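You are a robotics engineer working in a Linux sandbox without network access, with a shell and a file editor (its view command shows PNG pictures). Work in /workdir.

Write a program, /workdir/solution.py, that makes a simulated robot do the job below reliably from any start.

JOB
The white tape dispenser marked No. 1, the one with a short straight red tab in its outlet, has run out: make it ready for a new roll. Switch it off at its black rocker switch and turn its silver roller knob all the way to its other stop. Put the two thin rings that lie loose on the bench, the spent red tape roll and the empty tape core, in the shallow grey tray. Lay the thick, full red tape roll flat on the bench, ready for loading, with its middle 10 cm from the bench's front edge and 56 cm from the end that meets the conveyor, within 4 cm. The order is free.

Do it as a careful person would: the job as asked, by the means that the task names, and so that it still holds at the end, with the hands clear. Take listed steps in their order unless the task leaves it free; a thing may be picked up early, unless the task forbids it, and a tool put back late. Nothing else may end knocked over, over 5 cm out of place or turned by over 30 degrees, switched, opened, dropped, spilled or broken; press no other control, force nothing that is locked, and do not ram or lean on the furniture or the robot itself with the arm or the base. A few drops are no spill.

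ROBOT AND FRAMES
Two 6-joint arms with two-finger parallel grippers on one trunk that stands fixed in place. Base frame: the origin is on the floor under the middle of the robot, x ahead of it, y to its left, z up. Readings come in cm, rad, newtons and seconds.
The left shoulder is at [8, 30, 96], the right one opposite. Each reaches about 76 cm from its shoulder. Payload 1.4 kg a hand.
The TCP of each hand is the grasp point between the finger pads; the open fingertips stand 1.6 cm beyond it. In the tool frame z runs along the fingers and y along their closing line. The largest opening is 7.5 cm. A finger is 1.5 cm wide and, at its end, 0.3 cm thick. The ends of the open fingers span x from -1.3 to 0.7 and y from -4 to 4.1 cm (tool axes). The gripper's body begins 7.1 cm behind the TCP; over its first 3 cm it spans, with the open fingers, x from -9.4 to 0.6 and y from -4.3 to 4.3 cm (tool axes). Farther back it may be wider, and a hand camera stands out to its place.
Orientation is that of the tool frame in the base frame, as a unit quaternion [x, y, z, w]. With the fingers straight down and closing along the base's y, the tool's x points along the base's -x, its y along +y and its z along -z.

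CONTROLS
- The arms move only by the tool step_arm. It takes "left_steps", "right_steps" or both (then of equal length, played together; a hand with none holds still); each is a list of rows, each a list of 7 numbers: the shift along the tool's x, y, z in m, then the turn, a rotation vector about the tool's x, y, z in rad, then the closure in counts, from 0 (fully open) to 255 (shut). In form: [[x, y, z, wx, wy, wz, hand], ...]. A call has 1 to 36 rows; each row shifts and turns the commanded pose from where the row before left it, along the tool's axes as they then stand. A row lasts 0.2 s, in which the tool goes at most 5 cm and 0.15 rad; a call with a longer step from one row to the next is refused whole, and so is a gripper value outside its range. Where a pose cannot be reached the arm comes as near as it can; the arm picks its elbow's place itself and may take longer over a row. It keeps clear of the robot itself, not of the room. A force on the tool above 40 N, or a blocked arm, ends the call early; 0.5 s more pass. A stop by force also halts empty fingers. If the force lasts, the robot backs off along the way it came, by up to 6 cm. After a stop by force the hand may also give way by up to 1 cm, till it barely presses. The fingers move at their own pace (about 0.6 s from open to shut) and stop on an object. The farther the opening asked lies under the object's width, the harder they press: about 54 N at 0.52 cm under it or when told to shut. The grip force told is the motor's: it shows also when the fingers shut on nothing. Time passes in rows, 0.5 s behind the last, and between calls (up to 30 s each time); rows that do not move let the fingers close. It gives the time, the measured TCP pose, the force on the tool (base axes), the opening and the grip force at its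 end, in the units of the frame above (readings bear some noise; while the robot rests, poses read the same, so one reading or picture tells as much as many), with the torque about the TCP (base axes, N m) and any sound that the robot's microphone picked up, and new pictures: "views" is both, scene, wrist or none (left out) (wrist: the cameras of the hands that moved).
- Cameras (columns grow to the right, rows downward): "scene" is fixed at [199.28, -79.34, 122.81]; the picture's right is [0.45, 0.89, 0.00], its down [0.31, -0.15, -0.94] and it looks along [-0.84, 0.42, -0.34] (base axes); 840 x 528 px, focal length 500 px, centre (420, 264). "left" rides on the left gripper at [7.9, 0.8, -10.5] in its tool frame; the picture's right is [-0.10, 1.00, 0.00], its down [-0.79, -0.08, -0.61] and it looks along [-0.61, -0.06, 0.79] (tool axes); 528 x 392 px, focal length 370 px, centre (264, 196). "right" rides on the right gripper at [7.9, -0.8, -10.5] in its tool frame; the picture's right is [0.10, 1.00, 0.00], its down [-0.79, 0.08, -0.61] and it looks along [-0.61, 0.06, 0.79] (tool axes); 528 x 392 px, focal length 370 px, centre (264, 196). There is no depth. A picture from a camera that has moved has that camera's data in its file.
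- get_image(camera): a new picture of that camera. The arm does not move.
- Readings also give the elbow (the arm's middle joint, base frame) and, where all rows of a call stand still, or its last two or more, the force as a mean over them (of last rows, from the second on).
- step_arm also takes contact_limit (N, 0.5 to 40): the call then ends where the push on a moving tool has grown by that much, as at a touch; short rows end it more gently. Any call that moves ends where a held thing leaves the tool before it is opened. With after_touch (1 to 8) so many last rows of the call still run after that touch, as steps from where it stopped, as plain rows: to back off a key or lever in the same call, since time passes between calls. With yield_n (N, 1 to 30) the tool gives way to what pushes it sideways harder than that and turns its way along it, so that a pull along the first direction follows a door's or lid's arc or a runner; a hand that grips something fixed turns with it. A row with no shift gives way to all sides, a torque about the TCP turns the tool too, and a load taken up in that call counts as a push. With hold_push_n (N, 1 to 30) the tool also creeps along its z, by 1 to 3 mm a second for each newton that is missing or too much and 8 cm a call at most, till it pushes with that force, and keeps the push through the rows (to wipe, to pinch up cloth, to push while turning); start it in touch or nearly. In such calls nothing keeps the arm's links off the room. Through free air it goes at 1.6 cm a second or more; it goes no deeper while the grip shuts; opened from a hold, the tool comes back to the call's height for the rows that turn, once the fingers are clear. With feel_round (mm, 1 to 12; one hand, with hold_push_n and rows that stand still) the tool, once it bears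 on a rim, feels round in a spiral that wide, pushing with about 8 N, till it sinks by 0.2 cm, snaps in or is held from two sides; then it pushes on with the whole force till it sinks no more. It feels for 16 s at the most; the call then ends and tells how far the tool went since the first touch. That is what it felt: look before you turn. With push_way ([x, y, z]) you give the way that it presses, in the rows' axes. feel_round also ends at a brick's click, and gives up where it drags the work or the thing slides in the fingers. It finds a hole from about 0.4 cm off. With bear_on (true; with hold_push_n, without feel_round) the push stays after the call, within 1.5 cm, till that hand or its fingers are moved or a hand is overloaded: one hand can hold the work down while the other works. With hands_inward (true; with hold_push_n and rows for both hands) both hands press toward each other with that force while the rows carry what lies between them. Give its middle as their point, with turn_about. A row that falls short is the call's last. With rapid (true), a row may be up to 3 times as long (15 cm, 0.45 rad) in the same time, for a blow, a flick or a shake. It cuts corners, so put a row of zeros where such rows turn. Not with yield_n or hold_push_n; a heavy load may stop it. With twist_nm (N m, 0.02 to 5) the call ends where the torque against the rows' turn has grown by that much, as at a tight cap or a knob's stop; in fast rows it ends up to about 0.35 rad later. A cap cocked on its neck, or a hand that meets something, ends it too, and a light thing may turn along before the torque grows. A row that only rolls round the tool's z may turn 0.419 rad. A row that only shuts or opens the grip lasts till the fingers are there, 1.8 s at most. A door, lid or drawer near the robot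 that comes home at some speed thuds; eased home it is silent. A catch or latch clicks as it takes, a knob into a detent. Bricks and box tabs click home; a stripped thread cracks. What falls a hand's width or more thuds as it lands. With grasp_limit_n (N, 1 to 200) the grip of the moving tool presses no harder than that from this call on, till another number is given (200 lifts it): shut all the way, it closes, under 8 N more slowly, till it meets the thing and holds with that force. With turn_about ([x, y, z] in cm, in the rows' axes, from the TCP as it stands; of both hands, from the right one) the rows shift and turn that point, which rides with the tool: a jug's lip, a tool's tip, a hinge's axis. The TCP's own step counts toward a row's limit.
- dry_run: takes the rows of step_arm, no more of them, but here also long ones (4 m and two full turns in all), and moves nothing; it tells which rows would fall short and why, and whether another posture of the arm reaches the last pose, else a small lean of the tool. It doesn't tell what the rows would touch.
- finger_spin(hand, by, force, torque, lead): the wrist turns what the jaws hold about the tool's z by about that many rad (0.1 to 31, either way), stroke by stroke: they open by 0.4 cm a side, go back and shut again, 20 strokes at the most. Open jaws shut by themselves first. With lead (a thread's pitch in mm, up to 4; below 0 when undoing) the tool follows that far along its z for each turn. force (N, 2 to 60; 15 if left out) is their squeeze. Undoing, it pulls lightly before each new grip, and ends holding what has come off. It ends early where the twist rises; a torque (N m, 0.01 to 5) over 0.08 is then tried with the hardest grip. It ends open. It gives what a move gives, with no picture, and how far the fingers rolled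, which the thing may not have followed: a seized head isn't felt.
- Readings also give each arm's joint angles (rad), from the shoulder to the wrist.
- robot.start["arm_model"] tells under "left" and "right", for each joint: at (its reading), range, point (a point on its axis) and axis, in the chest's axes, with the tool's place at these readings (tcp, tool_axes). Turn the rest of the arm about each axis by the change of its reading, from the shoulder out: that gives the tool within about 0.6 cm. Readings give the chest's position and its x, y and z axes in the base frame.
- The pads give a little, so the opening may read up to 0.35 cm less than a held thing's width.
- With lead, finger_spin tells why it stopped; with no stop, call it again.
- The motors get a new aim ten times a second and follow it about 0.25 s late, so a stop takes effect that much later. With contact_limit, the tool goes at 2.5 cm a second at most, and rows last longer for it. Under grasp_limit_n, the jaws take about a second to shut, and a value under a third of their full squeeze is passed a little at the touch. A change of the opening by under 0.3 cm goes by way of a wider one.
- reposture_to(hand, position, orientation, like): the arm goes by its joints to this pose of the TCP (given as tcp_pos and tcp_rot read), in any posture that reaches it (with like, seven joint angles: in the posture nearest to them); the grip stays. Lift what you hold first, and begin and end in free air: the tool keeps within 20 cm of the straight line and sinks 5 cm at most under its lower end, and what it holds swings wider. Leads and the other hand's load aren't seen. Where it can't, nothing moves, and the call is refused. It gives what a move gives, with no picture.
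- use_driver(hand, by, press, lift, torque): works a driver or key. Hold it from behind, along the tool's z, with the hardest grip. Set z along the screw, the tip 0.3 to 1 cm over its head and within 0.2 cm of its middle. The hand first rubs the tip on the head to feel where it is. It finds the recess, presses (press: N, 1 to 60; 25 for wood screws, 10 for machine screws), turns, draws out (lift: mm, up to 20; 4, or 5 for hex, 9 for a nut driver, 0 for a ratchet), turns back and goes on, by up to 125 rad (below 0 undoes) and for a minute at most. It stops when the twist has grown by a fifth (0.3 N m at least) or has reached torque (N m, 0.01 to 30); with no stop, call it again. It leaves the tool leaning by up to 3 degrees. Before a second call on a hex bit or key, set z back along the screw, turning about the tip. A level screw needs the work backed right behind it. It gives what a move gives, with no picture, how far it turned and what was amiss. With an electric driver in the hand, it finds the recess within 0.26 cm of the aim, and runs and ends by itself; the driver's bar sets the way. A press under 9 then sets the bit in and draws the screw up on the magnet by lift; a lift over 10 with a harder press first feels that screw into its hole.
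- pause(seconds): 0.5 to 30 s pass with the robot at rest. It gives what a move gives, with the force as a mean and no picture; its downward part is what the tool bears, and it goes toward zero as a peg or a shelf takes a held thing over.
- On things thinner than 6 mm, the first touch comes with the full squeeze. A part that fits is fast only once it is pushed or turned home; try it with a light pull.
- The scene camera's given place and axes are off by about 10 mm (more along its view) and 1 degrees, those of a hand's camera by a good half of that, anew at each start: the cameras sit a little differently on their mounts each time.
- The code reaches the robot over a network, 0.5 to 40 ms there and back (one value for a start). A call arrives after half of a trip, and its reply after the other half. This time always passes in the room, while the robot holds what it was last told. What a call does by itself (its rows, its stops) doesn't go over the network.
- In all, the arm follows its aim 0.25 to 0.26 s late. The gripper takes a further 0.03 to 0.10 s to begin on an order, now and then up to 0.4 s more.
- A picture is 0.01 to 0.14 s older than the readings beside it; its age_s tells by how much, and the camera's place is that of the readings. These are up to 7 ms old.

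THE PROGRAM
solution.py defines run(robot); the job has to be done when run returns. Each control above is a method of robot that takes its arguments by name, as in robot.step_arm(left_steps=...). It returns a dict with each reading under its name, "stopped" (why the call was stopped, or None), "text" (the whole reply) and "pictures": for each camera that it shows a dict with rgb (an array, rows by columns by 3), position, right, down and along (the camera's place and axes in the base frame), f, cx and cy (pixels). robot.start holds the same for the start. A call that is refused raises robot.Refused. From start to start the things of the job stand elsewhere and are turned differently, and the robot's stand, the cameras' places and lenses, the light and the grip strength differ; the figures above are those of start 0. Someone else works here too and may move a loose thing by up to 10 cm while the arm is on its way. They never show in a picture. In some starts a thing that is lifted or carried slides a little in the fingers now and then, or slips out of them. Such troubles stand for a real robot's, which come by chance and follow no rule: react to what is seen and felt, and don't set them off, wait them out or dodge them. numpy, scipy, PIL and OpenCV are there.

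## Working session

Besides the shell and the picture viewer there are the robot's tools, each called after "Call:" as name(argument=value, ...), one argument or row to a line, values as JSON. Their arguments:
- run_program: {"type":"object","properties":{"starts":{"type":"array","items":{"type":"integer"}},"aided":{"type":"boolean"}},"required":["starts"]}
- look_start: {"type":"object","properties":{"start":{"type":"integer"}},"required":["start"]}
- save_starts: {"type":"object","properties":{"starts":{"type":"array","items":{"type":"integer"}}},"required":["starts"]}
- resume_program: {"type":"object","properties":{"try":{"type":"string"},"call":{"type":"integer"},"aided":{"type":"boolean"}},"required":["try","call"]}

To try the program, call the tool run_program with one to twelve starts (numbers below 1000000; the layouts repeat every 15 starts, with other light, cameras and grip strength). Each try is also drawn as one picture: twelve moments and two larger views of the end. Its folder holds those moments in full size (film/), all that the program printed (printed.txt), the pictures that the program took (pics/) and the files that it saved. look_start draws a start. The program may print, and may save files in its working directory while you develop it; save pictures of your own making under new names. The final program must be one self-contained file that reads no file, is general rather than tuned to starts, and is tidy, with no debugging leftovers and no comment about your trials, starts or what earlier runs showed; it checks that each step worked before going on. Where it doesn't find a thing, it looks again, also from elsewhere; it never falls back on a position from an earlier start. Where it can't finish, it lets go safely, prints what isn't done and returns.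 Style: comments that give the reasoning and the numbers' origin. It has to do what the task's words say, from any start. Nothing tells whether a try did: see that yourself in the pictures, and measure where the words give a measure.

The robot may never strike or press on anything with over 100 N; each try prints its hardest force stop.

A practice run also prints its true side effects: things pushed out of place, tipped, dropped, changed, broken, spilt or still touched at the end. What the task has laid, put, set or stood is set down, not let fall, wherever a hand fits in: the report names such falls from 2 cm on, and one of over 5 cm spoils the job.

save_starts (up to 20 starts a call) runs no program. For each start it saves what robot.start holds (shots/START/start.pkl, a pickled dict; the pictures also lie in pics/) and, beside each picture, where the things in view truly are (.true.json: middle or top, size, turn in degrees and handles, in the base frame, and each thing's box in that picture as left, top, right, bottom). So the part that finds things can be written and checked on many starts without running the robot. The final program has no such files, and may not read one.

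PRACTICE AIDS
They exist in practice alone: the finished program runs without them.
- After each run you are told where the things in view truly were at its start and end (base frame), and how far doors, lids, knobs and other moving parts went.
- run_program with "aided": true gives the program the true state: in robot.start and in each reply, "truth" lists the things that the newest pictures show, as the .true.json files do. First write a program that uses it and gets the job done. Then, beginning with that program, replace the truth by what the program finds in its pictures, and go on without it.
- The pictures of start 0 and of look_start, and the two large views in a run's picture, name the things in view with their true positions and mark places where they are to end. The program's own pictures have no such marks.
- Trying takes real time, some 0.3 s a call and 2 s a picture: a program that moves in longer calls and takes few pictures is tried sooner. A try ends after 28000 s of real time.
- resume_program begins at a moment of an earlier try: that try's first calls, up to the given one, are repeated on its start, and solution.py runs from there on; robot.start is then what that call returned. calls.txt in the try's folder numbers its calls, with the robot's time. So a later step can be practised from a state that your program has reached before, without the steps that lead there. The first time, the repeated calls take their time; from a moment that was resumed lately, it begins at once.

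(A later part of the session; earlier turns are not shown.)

View /tmp/m_027_start208.png

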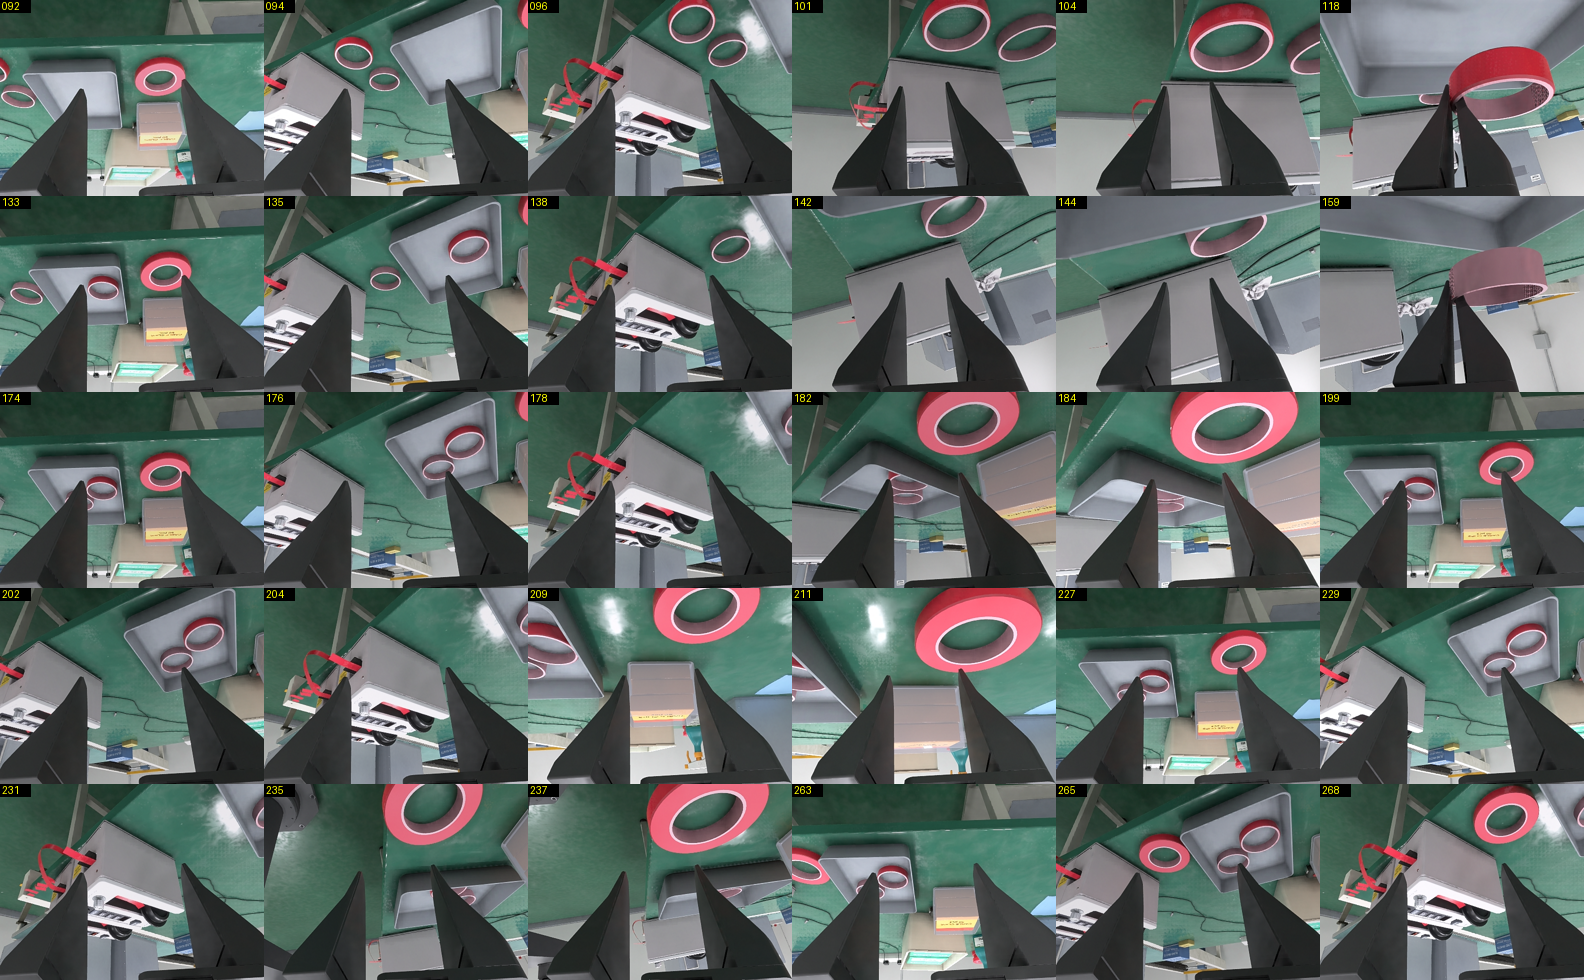

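View /tmp/m_027_start201.png

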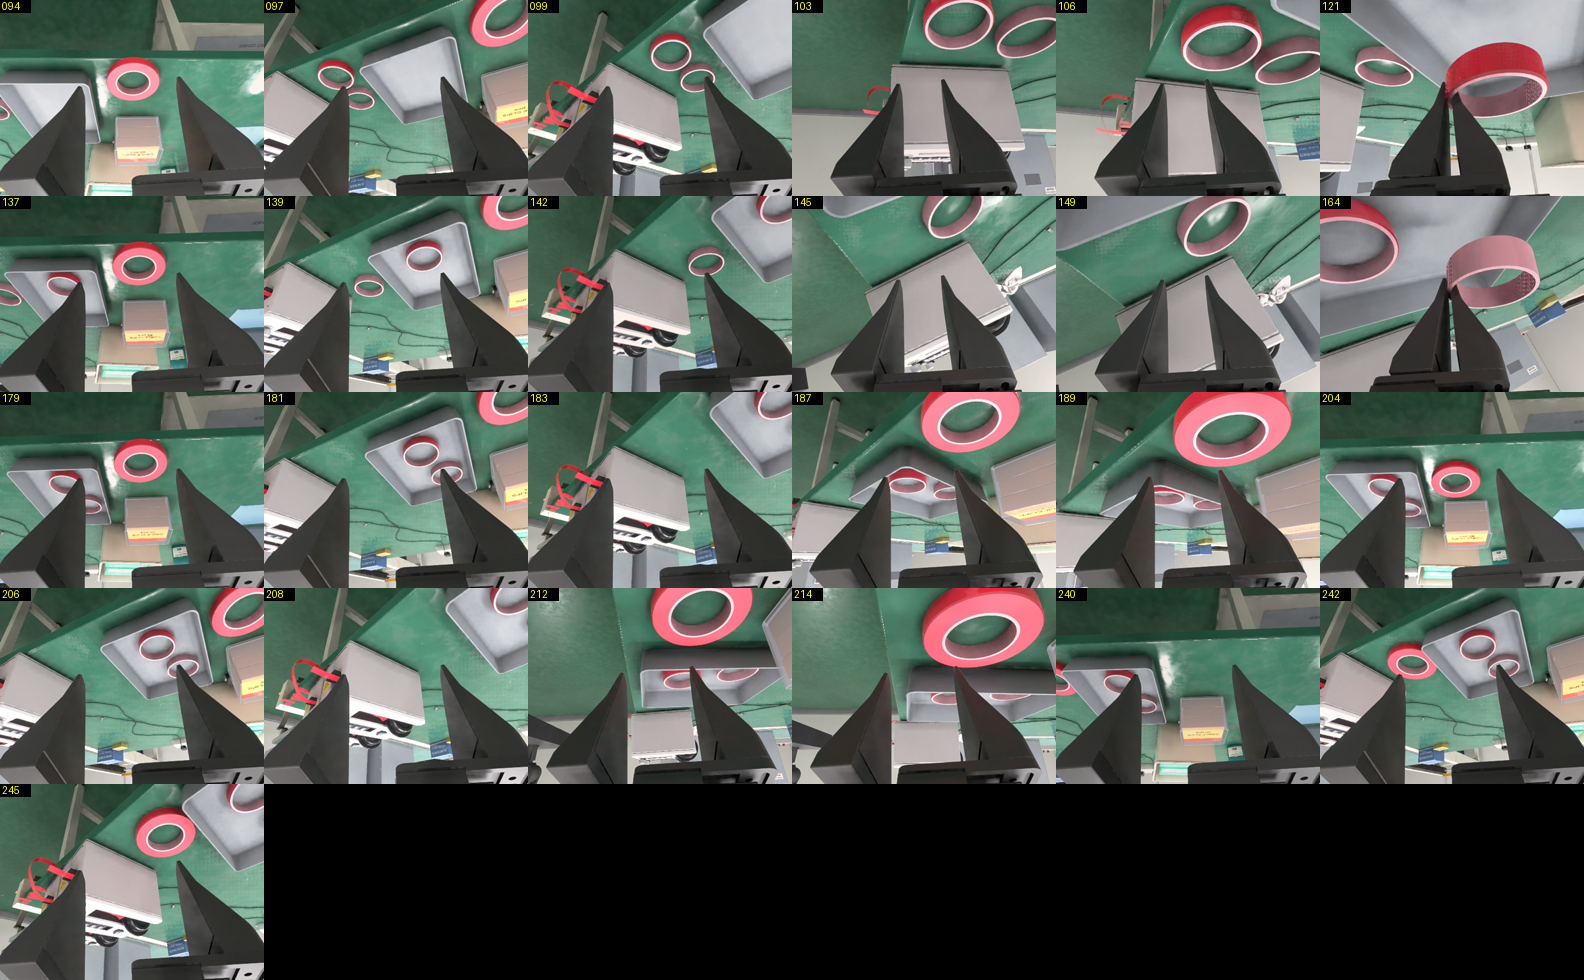

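View /tmp/m_027_start203.png

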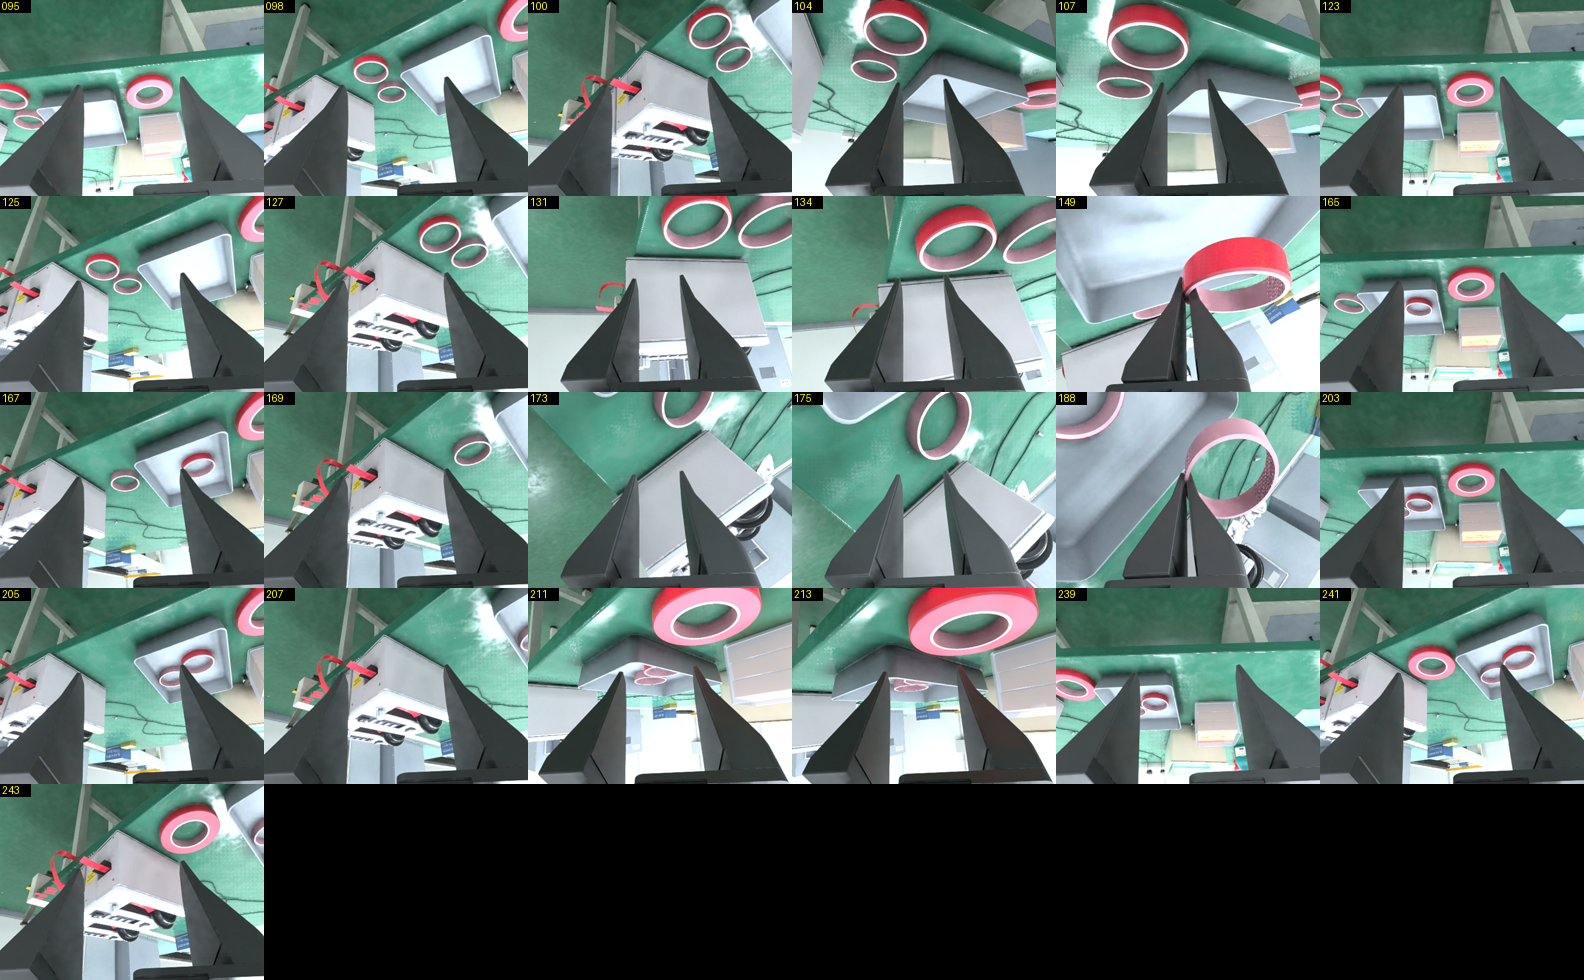

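View /tmp/m_028_start210.png

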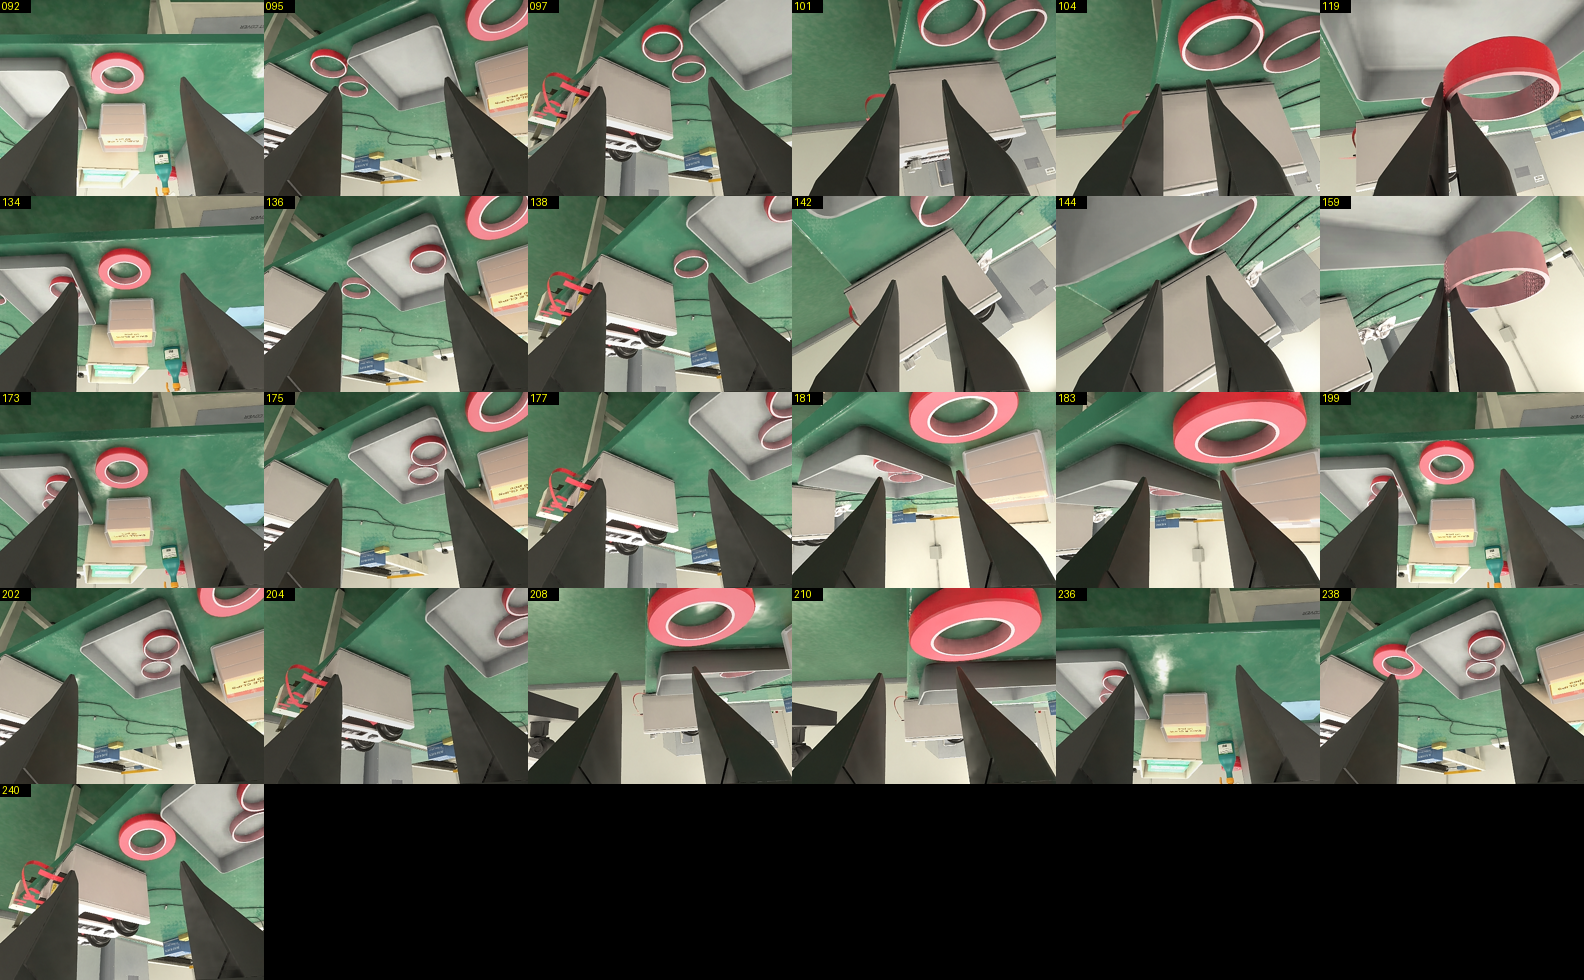

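View /tmp/m_028_start213.png

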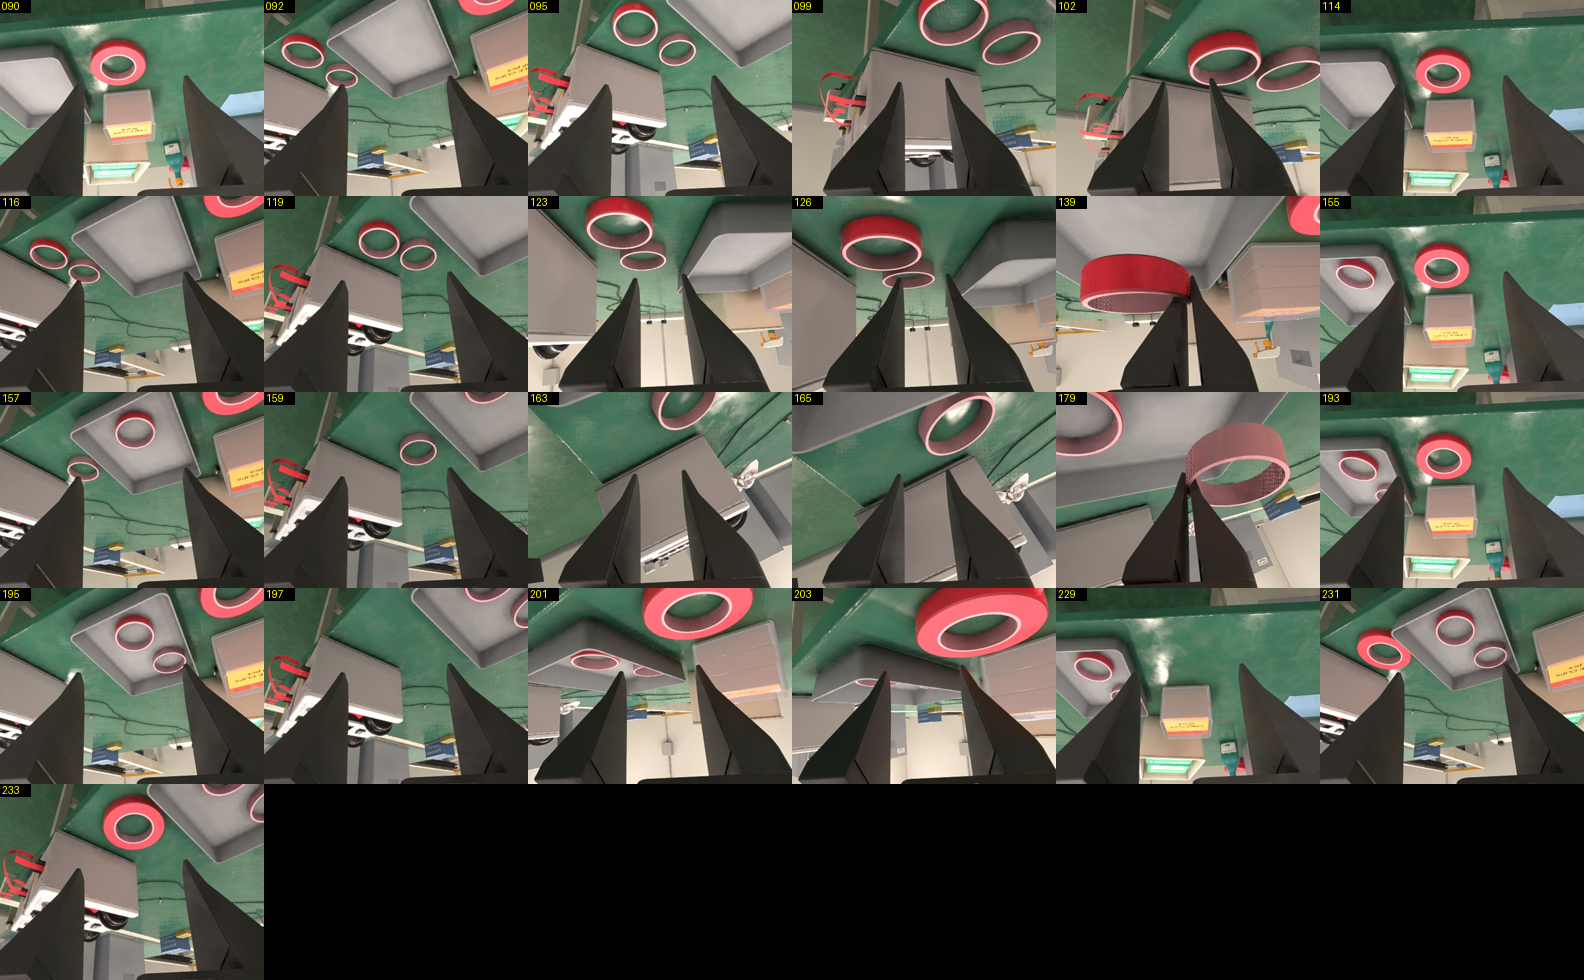

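```bash
cd /workdir && sed -n 780,935p solution.py
```

```text
class Trouble(Exception):
    """A step did not work out."""


OPEN = 7.5           # cm, the largest opening
LIFT = 7.5           # cm: over the tray's wall, with room for the joints' lag
BENCH_HEIGHT = 78.0  # cm, a standard bench; the things that are fitted on it give the measure


class Arm:
    """One arm with its gripper and camera. Attitudes are true ones: read, plus the tilt seen."""

    def __init__(self, robot, side):
        self.robot, self.side = robot, side
        self.reach = Reach(robot.start, side)
        self.closure = 0
        self.mount = None
        self.skew = None  # the error of the hand's attitude; it turns round with the shoulder
        self.bench = BENCH_HEIGHT  # each hand reads heights up to 1 cm off, so each has its own
        self.tried = []  # the attitudes of pinches that have come to nothing
        self.take(robot.start)

    def take(self, reply):
        self.p = np.array(reply[self.side + "_tcp_pos"], float)
        self.read = Rotation.from_quat(reply[self.side + "_tcp_rot"]).as_matrix()
        self.width = reply[self.side + "_width"]
        return reply

    def tilt(self, p):
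        return about(UP, self.reach.heading(p)) @ (np.zeros(3) if self.skew is None else self.skew)

    def learn(self, view, sighting):
        """Take over the tilt that the fit of a large thing has shown."""
        self.skew = (view.known + [*sighting.tilt, 0]) @ about(UP, self.reach.heading(view.tcp))

    @property
    def R(self):
        return turn(self.tilt(self.p)) @ self.read

    @property
    def tip(self):
        return self.p + self.R @ TIP

    def room(self, p, R):
        return self.reach.room(p, turn(-self.tilt(p)) @ R)

    def facing(self, p, lean, swing=0.0):
        """The attitude that leans this much away from the shoulder, with level jaws."""
        return tool_frame(self.reach.heading(np.asarray(p, float)) + swing, lean)

    def within_reach(self, p, R):
        """The place drawn toward the shoulder (or, if too near, away) till the arm reaches it."""
        shifts = np.append(np.arange(0, -20, -0.5), np.arange(0, 10, 0.5))
        places = p + np.outer(shifts, level(self.reach.heading(p)))
        return places[np.argmax(np.minimum(self.room(places, R), 0.8))]

    def way_up(self, p, R, up=UP):
        """Straight up, but drawing in where the reach, which shrinks with height, runs short."""
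        draw = np.clip(2.0 - self.room(p + LIFT * up, R), 0, 3) / LIFT
        return up - np.expand_dims(draw, -1) * level(self.reach.heading(p))

    def rise(self, height, **options):
        p = self.p + height * self.way_up(self.p, self.R)
        self.go(self.within_reach(p, self.R), **options)

    def poses(self, waypoints, step, spin):
        """Straight lines through the waypoints; the wrist's joints turn evenly on the way."""
        places, frames = [self.p], [self.read]
        for p, R in waypoints:
            a = self.reach.angles(places[-1], frames[-1])
            b = self.reach.angles(p, turn(-self.tilt(p)) @ R)
            count = max(np.linalg.norm(p - places[-1]) / step, np.abs(b - a).sum() / spin, 1)
            share = np.linspace(0, 1, int(np.ceil(count)) + 1)[1:, None]
            frames += list(tool_frame(*(a + share * (b - a)).T))
            places += list(places[-1] + share * (p - places[-1]))
        return np.array(places), np.array(frames)

    def play(self, rows, **options):
        """Run rows of any number; tell whether they ran to their end."""
        for first in range(0, len(rows), 36):
            steps = [[*map(float, row), self.closure] for row in rows[first:first + 36]]
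            reply = self.take(self.robot.step_arm(**{self.side + "_steps": steps}, **options))
            if reply["stopped"]:
                return False
        return True

    def follow(self, waypoints, step=3.0, **options):
        """The rows are steps from the measured pose, so the joints' sag does not add up."""
        places, frames = self.poses(waypoints, step, spin=0.14)
        rows = [[*(p1 - p0) @ R0 / 100, *turn_of(R0.T @ R1)]
                for p0, p1, R0, R1 in zip(places, places[1:], frames, frames[1:])]
        return self.play(rows, **options)

    def go(self, p, R=None, within=None, **options):
        """Move through free air. A joint that turns back lags by up to 2 cm at the tool, which
        is made up for till the hand is within the given distance."""
        R = self.R if R is None else R
        for _ in range(3):
            if not self.follow([(p, R)], **options):
                raise Trouble(f"the {self.side} arm was stopped on its way")
            if within is None or np.linalg.norm(self.p - p) < within:
                return

    def feel(self, p, R, step=0.5):
        """Go slowly to where there may be a touch.

        Friction swings the force reading by some 20 N, so the stop is only a safeguard. What
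        keeps a touch light is the arm's give, about 1 cm for 9 N.
        """
        self.follow([(p, R)], step, contact_limit=25)

    def lower(self, p, R, stages):
        """Go down by these offsets from a place, to a touch; gives how far above it the hand stays.

        Heights are seen to about 1 cm, so the last aim lies beyond the place. The joints lag by
        up to 2 cm; a hand that trails by more has met something, and is not pushed on.
        """
        for aim in p + np.array(stages):
            self.feel(aim, R)
            if self.p[2] > aim[2] + 2.3:
                break
        return self.p[2] - p[2]

    def jaws(self, opening, **options):
        self.closure = int(round(255 * np.clip(1 - opening / OPEN, 0, 1)))
        self.play([np.zeros(6)], **options)

    def picture(self):
        """A row of standing still lets the arm come to rest before the picture is taken."""
        steps = {self.side + "_steps": [[0.0] * 6 + [self.closure]]}
        return self.take(self.robot.step_arm(**steps, views="wrist"))["pictures"][self.side]

    def view(self, picture, tcp):
        known = None if self.skew is None else self.tilt(tcp)
        return View(picture, self.mount, tcp, self.width, known)

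    def look(self):
        return self.view(self.picture(), self.p)


# ----------------------------------------------------------------------------------------------
# Planning. The rings are wider than the jaws open, so they are pinched by their wall, one finger
# in the bore. The things lie near the end of the arms' reach and close to each other, so the
# place on the wall and the hand's attitude are searched for.
# ----------------------------------------------------------------------------------------------

# The hand as balls (tool x, y, z, radius), from the robot's description and its pictures. A
# finger's y counts from its pad. The body's balls are rail, camera, bracket, motor and wrist.
FINGER_BALLS = np.array([(0.3, 0.15, 1.4, 0.2), (-0.3, 0.3, 0, 0.6), (-1.3, 0.6, -1.8, 0.9),
                         (-1.5, 1.2, -3.8, 1.2), (-4, 1.2, -3.8, 1.2), (-1, 1.8, -6, 1.4),
                         (-7, 1.8, -6, 1.4)])
BODY_BALLS = np.array([(-8.4, 3.3, -8.3, 1.3), (-8.4, -3.3, -8.3, 1.3), (-0.4, 3.3, -8.3, 1.3),
                       (-0.4, -3.3, -8.3, 1.3), (8.6, 0, -11.4, 2.6), (4, 0, -12.5, 1),
                       (-4.4, 0, -12, 3.2), (-4.4, 0, -17, 3.5), (-4.4, 0, -23, 5)])
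```

```bash
cd /workdir && sed -n 1380,1752p solution.py
```

```text
        corner = self.end_point - inward * ((self.end_point - point) @ inward)
        goal = corner + FROM_FRONT * inward + FROM_END * np.cross(UP, inward)
        return np.array([*goal[:2], self.arm.bench])

    # -- the rings ------------------------------------------------------------------------------

    def floor(self):
        return self.arm.bench, 0.5

    def in_tray(self, ring):
        return np.all(np.abs(self.tray.local(ring.place)[:2]) < TRAY_RIM - BORE / 2)

    def base_of(self, ring):
        z = self.arm.bench + TRAY_FLOOR * self.in_tray(ring) if ring.flat else ring.place[2]
        return np.array([*ring.place[:2], z])

    def find_tray_in(self, views):
        """The view that shows the tray best also gives the hand's tilt in all of them."""
        trays = [(tray, view) for view in views
                 for tray in find_tray(view, AREA, self.floor(), self.tray)]
        if not trays:
            return False
        self.tray, best = max(trays, key=lambda pair: pair[0].fit * pair[0].seen)
        self.arm.learn(best, self.tray)
        for view in views:
            view.straighten(self.arm.tilt(view.tcp))
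        return True

    def square_up(self, views):
        """The front edge's direction in single views shows how far the hand's heading is off."""
        edges = [edge for edge in map(self.note_front_edge, views) if edge is not None]
        if len(edges) >= 2:
            errors = [np.cross(inward, self.front()[1])[2] for _, inward in edges]
            self.arm.skew[2] = np.clip(np.median(errors), -0.12, 0.12)
            for view in views:
                view.straighten(self.arm.tilt(view.tcp))
            self.find_tray_in(views)

    def survey(self):
        """Find the tray, both thin rings and the full roll, unless all is as it was last seen."""
        if self.surveyed:
            return
        self.arm.jaws(OPEN)
        first, more, views = self.tray is None, self.views(), []
        for view in more:
            views.append(view)
            if len(views) >= 3 and self.find_tray_in(views):
                break
        else:
            raise Trouble("the tray is not to be seen")
        if first:
            self.square_up(views)
        found = []
        for batch in itertools.chain([views], ([view] for view in more)):
            for finder in (find_flat_rings, find_leaning_rings):
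                for view, outer in itertools.product(batch, (THIN, THICK)):
                    view.tray = self.tray
                    found += finder(view, outer, AREA, self.floor())
                self.rings = distinct(found, 3.5)  # where both sizes fit, the better counts
                self.rings = self.of_size(THIN)[:2] + self.of_size(THICK)[:1]
                # A full roll that has dropped into the tray covers what else is in it.
                if len(self.rings) == 3 or any(map(self.in_tray, self.of_size(THICK))):
                    if first:
                        self.arm.bench = np.median([ring.place[2] for ring in self.rings])
                    self.surveyed = True
                    return

    def of_size(self, outer):
        return [ring for ring in self.rings if ring.outer == outer]

    def others_in_tray(self, ring):
        return [other for other in self.of_size(THIN) if other is not ring and self.in_tray(other)]

    # A target gives the spots where a ring may be set down, and a cost for each.

    def tray_target(self, ring):
        x, y = TRAY_FOOT - THIN - 1.1  # 1.1 cm off the walls
        spots = self.tray.at([(a, b, 0) for a in np.linspace(-x, x, 11) for b in (-y, 0, y)])
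        spots[:, 2] = self.arm.bench + TRAY_FLOOR
        if self.others_in_tray(ring):
            return spots, np.zeros(len(spots))
        # The first ring has to leave a good spot for the second.
        ease = [pinch_costs(self.arm, WAYS, spot, THIN, PLAY, tray_solids(self.tray)).min()
                for spot in spots]
        apart = np.linalg.norm(spots[:, None] - spots, axis=-1) > 2 * THIN + 0.9
        costs = np.minimum(np.where(apart, ease, np.inf).min(1), 20)
        return spots, costs - costs.min()

    def goal_target(self, _ring):
        """Of the 4 cm that the task allows, up to 2 may be spent on keeping off other things."""
        shifts = np.vstack([0 * UP, *(r * level(np.arange(8) * np.pi / 4) for r in (1, 2))])
        return self.goal() + shifts, 2.0 * np.sum(shifts ** 2, 1)

    def nearer_target(self, ring):
        """Spots on the bench before the ring, which cost what it takes to pick it up there."""
        (point, inward), solids = self.front(), self.solids(ring)
        spots = np.array([ring.place - nearer * inward + aside * np.cross(UP, inward)
                          for nearer in (4, 6, 8, 10, 12, 15) for aside in (-3, -1.5, 0, 1.5, 3)])
        spots = spots[(spots - point) @ inward > ring.outer + 2] * [1, 1, 0]
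        seen = spots + self.left.bench * UP
        costs = [pinch_costs(self.left, WAYS, at, ring.outer, SPARE, solids).min() for at in seen]
        # The two hands read a place up to 2 cm apart, so twice that is kept off other things.
        gaps = np.min([solid(seen + UP) for solid in solids], 0) - ring.outer
        return lambda _ring: (spots + self.arm.bench * UP, costs + np.maximum(4 - gaps, 0) ** 2)

    def placings(self, ways, ring, target):
        """The target's spots, and the cost of each way to set the ring down at each."""
        solids, (spots, costs) = self.solids(ring), target(ring)
        circle = level(np.linspace(0, 2 * np.pi, 36))
        outline = np.vstack([ring.outer * circle, BORE * circle]) + 1.5 * UP
        table = np.full((len(spots), len(ways.flip)), np.inf)
        for row, spot, cost in zip(table, spots, costs):
            gap = min(solid(spot + outline).min() for solid in solids)
            if gap > 0.3:
                row[:] = (pinch_costs(self.arm, ways, spot, ring.outer, PLAY, solids) + cost
                          + 2 * max(1.2 - gap, 0))
        return spots, table

    def pickings(self, ways, ring):
        """What has failed costs more, so that the next try is another."""
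        ways, solids = ways.on(ring), self.solids(ring)
        costs = pinch_costs(self.arm, ways, self.base_of(ring), ring.outer, SPARE, solids)
        return costs + sum(2 * np.exp(-(angle_between(ways.R, R) / 0.4) ** 2)
                           for R in self.arm.tried)

    def best_pinch(self, ring, target):
        """The pinch for which picking up and setting down together cost least, and that cost."""
        kinds = 2 * len(PITCHES)
        picking = self.pickings(WAYS, ring).reshape(kinds, -1)
        placing = self.placings(WAYS, ring, target)[1].min(0, initial=np.inf)
        costs = picking + placing.reshape(kinds, -1).min(1, keepdims=True)
        return WAYS[costs.argmin()].on(ring), costs.min()

    def sight_ring(self, ring, way, back):
        """Bring the ring's place, and the bench's height as this hand reads it, up to date.

        Backing along the fingers keeps the ring in the picture. Where the pinch's own attitude
        leaves no room for that, the nearest one that does is taken.
        """
        arm, ways, base = self.arm, WAYS.on(ring), self.base_of(ring)
        p = ways.tcp(base, ring.outer, ring.wall + SPARE) - back * ways.R[:, :, 2] + UP
        free = ((clearance(p, ways.R, hand_balls(arm.width), self.solids(), arm.bench) > 1.0)
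                & (arm.room(p, ways.R) > 0.5))
        best = np.argmin(angle_between(ways.R, way.R) + 9 * ~free)
        self.travel(p[best], ways.R[best])
        view = arm.look()
        view.tray = self.tray
        height = base[2], 0.8 if ring.flat else 1.5
        seen = fit_again(lambda guess: fit_ring(view, ring.outer, guess, height, reaches=WIDE,
                                                spread=2.0), ring)
        if seen.fit < 0.55 or seen.seen < 0.3 or seen.distance(ring.place) > 3.5:
            arm.tried.append(way.R)
            raise Trouble("a ring is not where it was")
        ring.place[:], ring.lean = seen.place, seen.lean
        if ring.flat and seen.place[2] > base[2] + 1.5:  # it lies on another ring
            ring.lean = np.zeros(2)
        if ring.flat:
            arm.bench += seen.place[2] - base[2]

    def approach(self, ring, target):
        """Come up to the ring with two looks at it, or more if they change the pinch."""
        self.arm.jaws(ring.wall + SPARE)
        way, cost = self.best_pinch(ring, target)
        for back in (12, 7, 7, 7):
            if not np.isfinite(cost):
                break
            self.sight_ring(ring, way, back)
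            way = way.on(ring)
            if back == 12 or not np.isfinite(self.pickings(way[None], ring)[0]):
                way, cost = self.best_pinch(ring, target)
            if back == 7 and angle_between(way.R, self.arm.R) < 0.5:
                break
        if not np.isfinite(cost):
            raise Trouble("there is no way to take hold of a ring and set it down")
        return way

    def pick(self, ring, target):
        """Pinch the ring's wall and lift it."""
        arm, self.surveyed = self.arm, False
        way, base = self.approach(ring, target), self.base_of(ring)
        arm.tried.append(way.R)
        p = way.tcp(base, ring.outer, ring.wall + SPARE)
        up = arm.way_up(p, way.R, way.up)
        if angle_between(arm.R, way.R) > 0.25:
            self.travel(p + LIFT * up, way.R)
        arm.go(p + 3.2 * up, way.R, within=0.35, step=1.2)
        # A shallow hold slips, so the tips go down to the bench; a ring's top is 2 cm higher.
        if arm.lower(p, way.R, np.outer([0.8, -1.2 if ring.flat else -0.6], way.up)) > 1.1:
            raise Trouble("a finger came down on something")
        # Slanted fingers lift the lower tip as they close, so the hand sinks meanwhile.
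        sink = p - way.tcp(base, ring.outer, ring.wall)
        arm.jaws(ring.wall + SPARE / 2)
        arm.follow([(arm.p - sink / 2, arm.R)])
        arm.closure = 255
        arm.follow([(arm.p - sink / 2, arm.R)], grasp_limit_n=200)
        arm.jaws(0)
        self.held = Held(way, ring)
        self.check_hold()
        self.rings.remove(ring)
        arm.rise(LIFT, within=0.8, step=1.5)
        self.check_hold()

    def holds(self):
        """The opening reads up to 0.35 cm less than the wall is thick, and 0.02 on nothing."""
        wall = self.held.ring.wall
        return max(wall - 0.6, 0.08) < self.arm.width < wall + 0.9

    def check_hold(self):
        if not self.holds():
            raise Trouble("the ring is not in the fingers")

    def find_tray_again(self):
        """With a ring in the hand, look steeply down from over the tray's near end."""
        for back, height, lean in ((11, 14, 0.3), (12, 20, 0.25)):
            p = self.tray.place - back * level(self.arm.reach.heading(self.tray.place))
            self.travel(p + height * UP, self.arm.facing(p, lean))
            for tray in find_tray(self.arm.look(), AREA, self.floor(), self.tray, seen=0.25):
                for ring in filter(self.in_tray, self.rings):  # these have gone along with it
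                    ring.place[:2] = tray.at(self.tray.local(ring.place))[:2]
                self.tray = tray
                return
        raise Trouble("the tray is not where it was")

    def carry(self, target):
        """Carry the ring over its spot; gives the TCP and the attitude that set it down."""
        held, ring = self.held
        ways = pinches([held.flip], [held.pitch], SLANTS)
        for looked_again in (False, True):
            spots, costs = self.placings(ways, ring, target)
            if not np.isfinite(costs.min()):
                raise Trouble("there is no room for the hand to set it down")
            which, how = np.unravel_index(costs.argmin(), costs.shape)
            way = ways[how]
            p = way.tcp(spots[which], ring.outer, ring.wall)
            self.travel(p + LIFT * self.arm.way_up(p, way.R), way.R)
            self.check_hold()
            if (target != self.tray_target or looked_again
                    or tray_shows_at(self.arm.look(), self.tray)):
                return p, way.R
            self.find_tray_again()

    def come_down(self, p, R):
        """Lower a held ring till it stands; gives how far above its place the hand stays."""
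        up = self.arm.way_up(p, R)
        self.arm.go(p + 6 * up, R, within=0.5, step=1.5)
        return self.arm.lower(p, R, [3 * up, 0.8 * UP, -0.8 * UP])

    def set_down(self, p, R):
        short = self.come_down(p, R)
        self.check_hold()
        # A ring that was pinched at a slant hangs up to 1.5 cm lower; the tray's rim is 5 cm high.
        if short > 2.3:
            raise Trouble("the ring came down on something")
        self.release()

    def release(self):
        """Open bit by bit, so that a ring held at a slant tips flat between the fingers."""
        for _ in range(4):
            self.arm.jaws(self.arm.width + PLAY / 4)
        self.held = None
        self.arm.rise(5, step=1.0)
        self.arm.rise(5)

    def shift(self, ring, target):
        self.pick(ring, target)
        self.set_down(*self.carry(target))
        self.arm.tried.clear()

    def move_ring(self, ring, target):
        """The left hand reaches tray and goal. A ring that it gets at only with its fingers
        slanted by over 35 degrees (cost 9) is first brought nearer, by whichever hand does so
        more easily."""
        if self.pickings(WAYS, ring).min() > 9:
            nearer, costs = self.nearer_target(ring), {}
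            for self.arm in (self.right, self.left):
                if self.arm.mount is not None:
                    costs[self.arm] = self.best_pinch(ring, nearer)[1]
            if min(costs, key=costs.get) is self.right and np.isfinite(costs[self.right]):
                self.park()
                self.arm = self.right
                self.attempt(lambda: self.shift(ring, nearer), 1)
                self.attempt(self.park, 2)
                self.arm = self.left
                return
            if not np.isfinite(self.best_pinch(ring, target)[1]):
                target = nearer
        self.shift(ring, target)

    def clear_rings(self):
        """Put the thin rings in the tray, the handier first, with a new look after each."""
        for _ in range(6):
            self.survey()
            loose = [ring for ring in self.of_size(THIN) if not self.stowed(ring)]
            if not loose:
                break
            ring = min(loose, key=lambda one: self.pickings(WAYS, one).min())
            # One that has dropped into the tray's middle leaves no room, and is set aside first.
            if self.placings(WAYS, ring, self.tray_target)[1].min() > 15:
                ring, *_ = self.others_in_tray(ring) + [ring]
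            self.move_ring(ring, self.tray_target)
        if sum(map(self.stowed, self.of_size(THIN))) < 2:
            raise Trouble("not both thin rings are to be seen in the tray")

    def stowed(self, ring):
        """In the tray; one that stands up over the rim is laid flat if the hand gets at it."""
        top = ring.at([0, 0, RING_HEIGHT])[2] + ring.outer * np.hypot(*ring.frame[2, :2])
        return self.in_tray(ring) and (top < self.arm.bench + TRAY_HEIGHT + 0.5
                                       or self.pickings(WAYS, ring).min() > 12)

    def find_roll(self):
        self.survey()
        if not self.of_size(THICK):
            raise Trouble("the full roll is not to be seen")
        return self.of_size(THICK)[0]

    def lay_roll(self):
        """The spot is taken within 2 cm of the goal, and is seen to about 0.7 cm."""
        for _ in range(3):
            self.move_ring(self.find_roll(), self.goal_target)
            roll = self.find_roll()
            if roll.flat and not self.in_tray(roll) and roll.distance(self.goal()) < 2.7:
                return
        raise Trouble("the full roll does not lie at its place")

    # -- the whole ------------------------------------------------------------------------------

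    def back_off(self):
        """After trouble: put what is held back where it lay, and lift the hand clear."""
        arm = self.arm
        if self.held is not None and self.holds():
            way, ring = self.held
            p = way.tcp(self.base_of(ring), ring.outer, ring.wall)
            if arm.p[2] < p[2] + LIFT - 1:
                arm.rise(p[2] + LIFT - arm.p[2], step=1.5)
            self.travel(p + LIFT * arm.way_up(p, way.R), way.R)
            self.come_down(p, way.R)
            self.release()
        self.held, self.surveyed = None, False
        arm.jaws(min(arm.width + 1.0, OPEN))
        arm.rise(6, step=1.5)
        arm.jaws(OPEN)

    def attempt(self, step, tries):
        """Run a step, from a new look after each trouble; gives the last trouble, or None."""
        for _ in range(tries):
            try:
                return step()
            except self.troubles as trouble:
                last = trouble
            with contextlib.suppress(*self.troubles):
                self.back_off()
        return last

    def work(self, arm, steps):
        """Gives for each step the trouble that it ended with, or None."""
        self.arm = arm
        steps = steps + [(self.park, 2, f"taking the {arm.side} hand clear")]
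        return {name: self.attempt(step, tries) for step, tries, name in steps}


def run(robot):
    job = Job(robot)
    stowing = "putting the thin rings in the tray"
    ends = job.work(job.right, [(job.switch_off, 3, "switching the dispenser off"),
                                (job.turn_knob, 3, "turning the roller knob"),
                                (job.find_end, 2, "measuring the place for the full roll")])
    # The thin rings lie where the full roll is to go. A last look makes sure they are still in.
    ends.update(job.work(job.left, [(job.clear_rings, 6, stowing),
                                    (job.lay_roll, 6, "laying the full roll ready"),
                                    (job.clear_rings, 2, stowing)]))
    for name, trouble in ends.items():
        if trouble is not None:
            print(f"Not done: {name} ({trouble}).")
```

```bash
cd /workdir && cp solution.py final_3a00.py && cd dev && cat mk.sh final.sh && ./mk.sh && cd .. && md5sum solution.py && diff solution.py final_3a00.py | head -120
```

```text
#!/bin/bash
cd /workdir/dev; cat a_geom.py b_see.py b2_see.py c_arm.py d_plan.py f_job.py "$@" spy.py > ../solution.py; python -m pyflakes ../solution.py 2>/dev/null | head
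#!/bin/bash
cd /workdir/dev; cat head.py a_geom.py b_see.py b2_see.py c_arm.py d_plan.py f_job.py | grep -v '#DBG$' > ${1:-../solution.py}
python -m pyflakes ${1:-../solution.py} 2>/dev/null; python -m py_compile ${1:-../solution.py}; awk 'length>100{print FILENAME": "FNR": "length}' ${1:-../solution.py}; grep -n "print" ${1:-../solution.py}; wc -l ${1:-../solution.py}
2945eb4e04ffd472f259901580a0c057  solution.py
0a1,9
> """Make tape dispenser No. 1 ready for a new roll.
> 
> The right hand finds the dispenser by its short tab, presses its rocker to "O", turns its knob to
> the other stop and measures the bench's corner. The left hand then puts the two thin rings in the
> tray and lays the full roll at its place. All things are found in the hand cameras' pictures, and
> each step is checked by a new look; after any trouble the hand backs off and looks again.
> 
> Lengths are in cm and angles in rad, in the base frame unless it is said otherwise.
> """
228d236
<         self.rgb = picture["rgb"]  #DBG
653d660
<     print("   tray cells", green_cells(-1.3), green_cells(1.3))  #DBG
687d693
<     print("   rocker", marks[1] - marks[0], np.degrees(tilt))  #DBG
750d755
<     print("   front", round(score, 2), point, inward)  #DBG
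768d772
<     print("   end", round(score, 2), end)  #DBG
802,803d805
<         self.force = np.array(reply[self.side + "_force"], float)  #DBG
<         self.squeeze = reply[self.side + "_gripper_force"]  #DBG
861d862
<                 print("   stop:", reply["stopped"][:110], self.tip, self.force)  #DBG
870d870
<         if self.reach.room(places, frames).min() < 0: print("   room", self.reach.room(places, frames).min())  #DBG
1152d1151
<             if index >= 2: print("   mount", arm.side, mount.offset, mount.match, mount.gains)  #DBG
1201d1199
<             print("   tab", seen.state, seen.fit, hanging)  #DBG
1216d1213
<         print("   disp", seen.state, round(seen.fit, 2), round(seen.seen, 2), "tip", seen.local(arm.tip), state())  #DBG
1272d1268
<             print("   pressed", self.dispenser.local(arm.tip), arm.force)  #DBG
1297d1292
<             print("   knob", np.degrees(pointer), state())  #DBG
1310d1304
<             print("   gripped", self.dispenser.local(arm.tip), arm.width)  #DBG
1420d1413
<             print("   yaw", np.array(errors), self.front())  #DBG
1447d1439
<                 print("   survey", len(batch), finder.__name__[5:9], *[f"{s.place}{np.degrees(s.lean) if not s.flat else ''}{s.fit:.2f}/{s.seen:.2f}" for s in [self.tray] + self.rings], f"{self.tray.yaw:.2f}", rings())  #DBG
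1519d1510
<         print("   pinch", self.arm.side, round(picking.ravel()[costs.argmin()], 1), round(costs.min(), 1), show(WAYS[costs.argmin()]))  #DBG
1539d1529
<         print("   ring", seen.place, np.degrees(seen.lean), round(seen.fit, 2), round(seen.seen, 2), "tip", self.arm.tip, show(ways[best]), rings())  #DBG
1579d1568
<         print("   down", arm.p - p, arm.force)  #DBG
1587d1575
<         print("   shut", arm.p - p, arm.force, arm.width, arm.squeeze)  #DBG
1609d1596
<                 print("   tray again", tray.state, round(tray.fit, 2), round(tray.seen, 2), rings())  #DBG
1626d1612
<             print("   place", spots[which], round(costs.min(), 1), show(way))  #DBG
1643,1644d1628
<         arm = self.arm  #DBG
<         print("   low", arm.p - p, arm.force, arm.width, rings())  #DBG
1716d1699
<             print("   goal", self.goal(), roll.place)  #DBG
1743d1725
<                 print("==", step.__name__); TAG[0] = step.__name__[:4]  #DBG
1746d1727
<                 print("TROUBLE", trouble, rings())  #DBG
1772,1803d1752
< 
< 
< import pickle, time, zlib
< LOG=[]; TRUTH={}; TAG=['']
< np.set_printoptions(precision=2,suppress=True,linewidth=170,legacy='1.25')
< class Spy:
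<     def __init__(self,robot):
<         self._r=robot; self.Refused=robot.Refused; self.start=robot.start; self._keep('start',{},robot.start)
<     def _keep(self,name,kw,r):
<         d={k:v for k,v in r.items() if k not in ('arm_model','text','truth')}; d['call']=name; d['kw']=kw; d['tag']=f'{len(LOG)}{TAG[0]}'
<         d['pictures']={c:{**p,'rgb':cv2.imencode('.jpg',p['rgb'],[1,97,cv2.IMWRITE_JPEG_SAMPLING_FACTOR,cv2.IMWRITE_JPEG_SAMPLING_FACTOR_444])[1]} for c,p in (r.get('pictures') or {}).items()}
<         for t in r.get('truth',[]) or []: TRUTH[t['name']]=t
<         if r.get('truth'): d['truth']=[t for t in r['truth'] if t['name'] in ('spent tape roll','empty tape core','tape roll','waste tray','bench dispenser corner','first tape dispenser')]
<         LOG.append(d)
<     def __getattr__(self,name):
<         def f(**kw):
<             r=getattr(self._r,name)(**kw); self._keep(name,kw,r); return r
<         return f
< def state(): return [TRUTH.get('first dispenser '+n,{}).get('now') for n in ('power switch','roller knob')] if TRUTH else ''
< def rings(): return f'#{len(LOG)-1} '+' '.join(f"{n[:4]}{TRUTH[n]['centre']}{TRUTH[n]['tilt']}" for n in ('spent tape roll','empty tape core','tape roll','waste tray') if n in TRUTH)
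< def show(P): return f'[f{P.flip} p{np.degrees(P.pitch):.0f} a{np.degrees(P.azimuth):.0f} s{np.degrees(P.slant):.0f}]'
< def dump(): pickle.dump(LOG,open('log.pkl','wb'))
< import builtins
< DBG=open('dbg.txt','w')
< def print(*a):
<     builtins.print(*a,file=DBG,flush=True)
<     if str(a[0]).startswith(('Not done','calls')): builtins.print(*a)
< _run=run
< def run(robot):
<     t=time.time()
<     try: _run(Spy(robot))
<     finally: dump(); print('calls',len(LOG),'time',[d['time_s'] for d in LOG if 'time_s' in d][-1],'real',round(time.time()-t),'cpu',round(time.process_time()))
```

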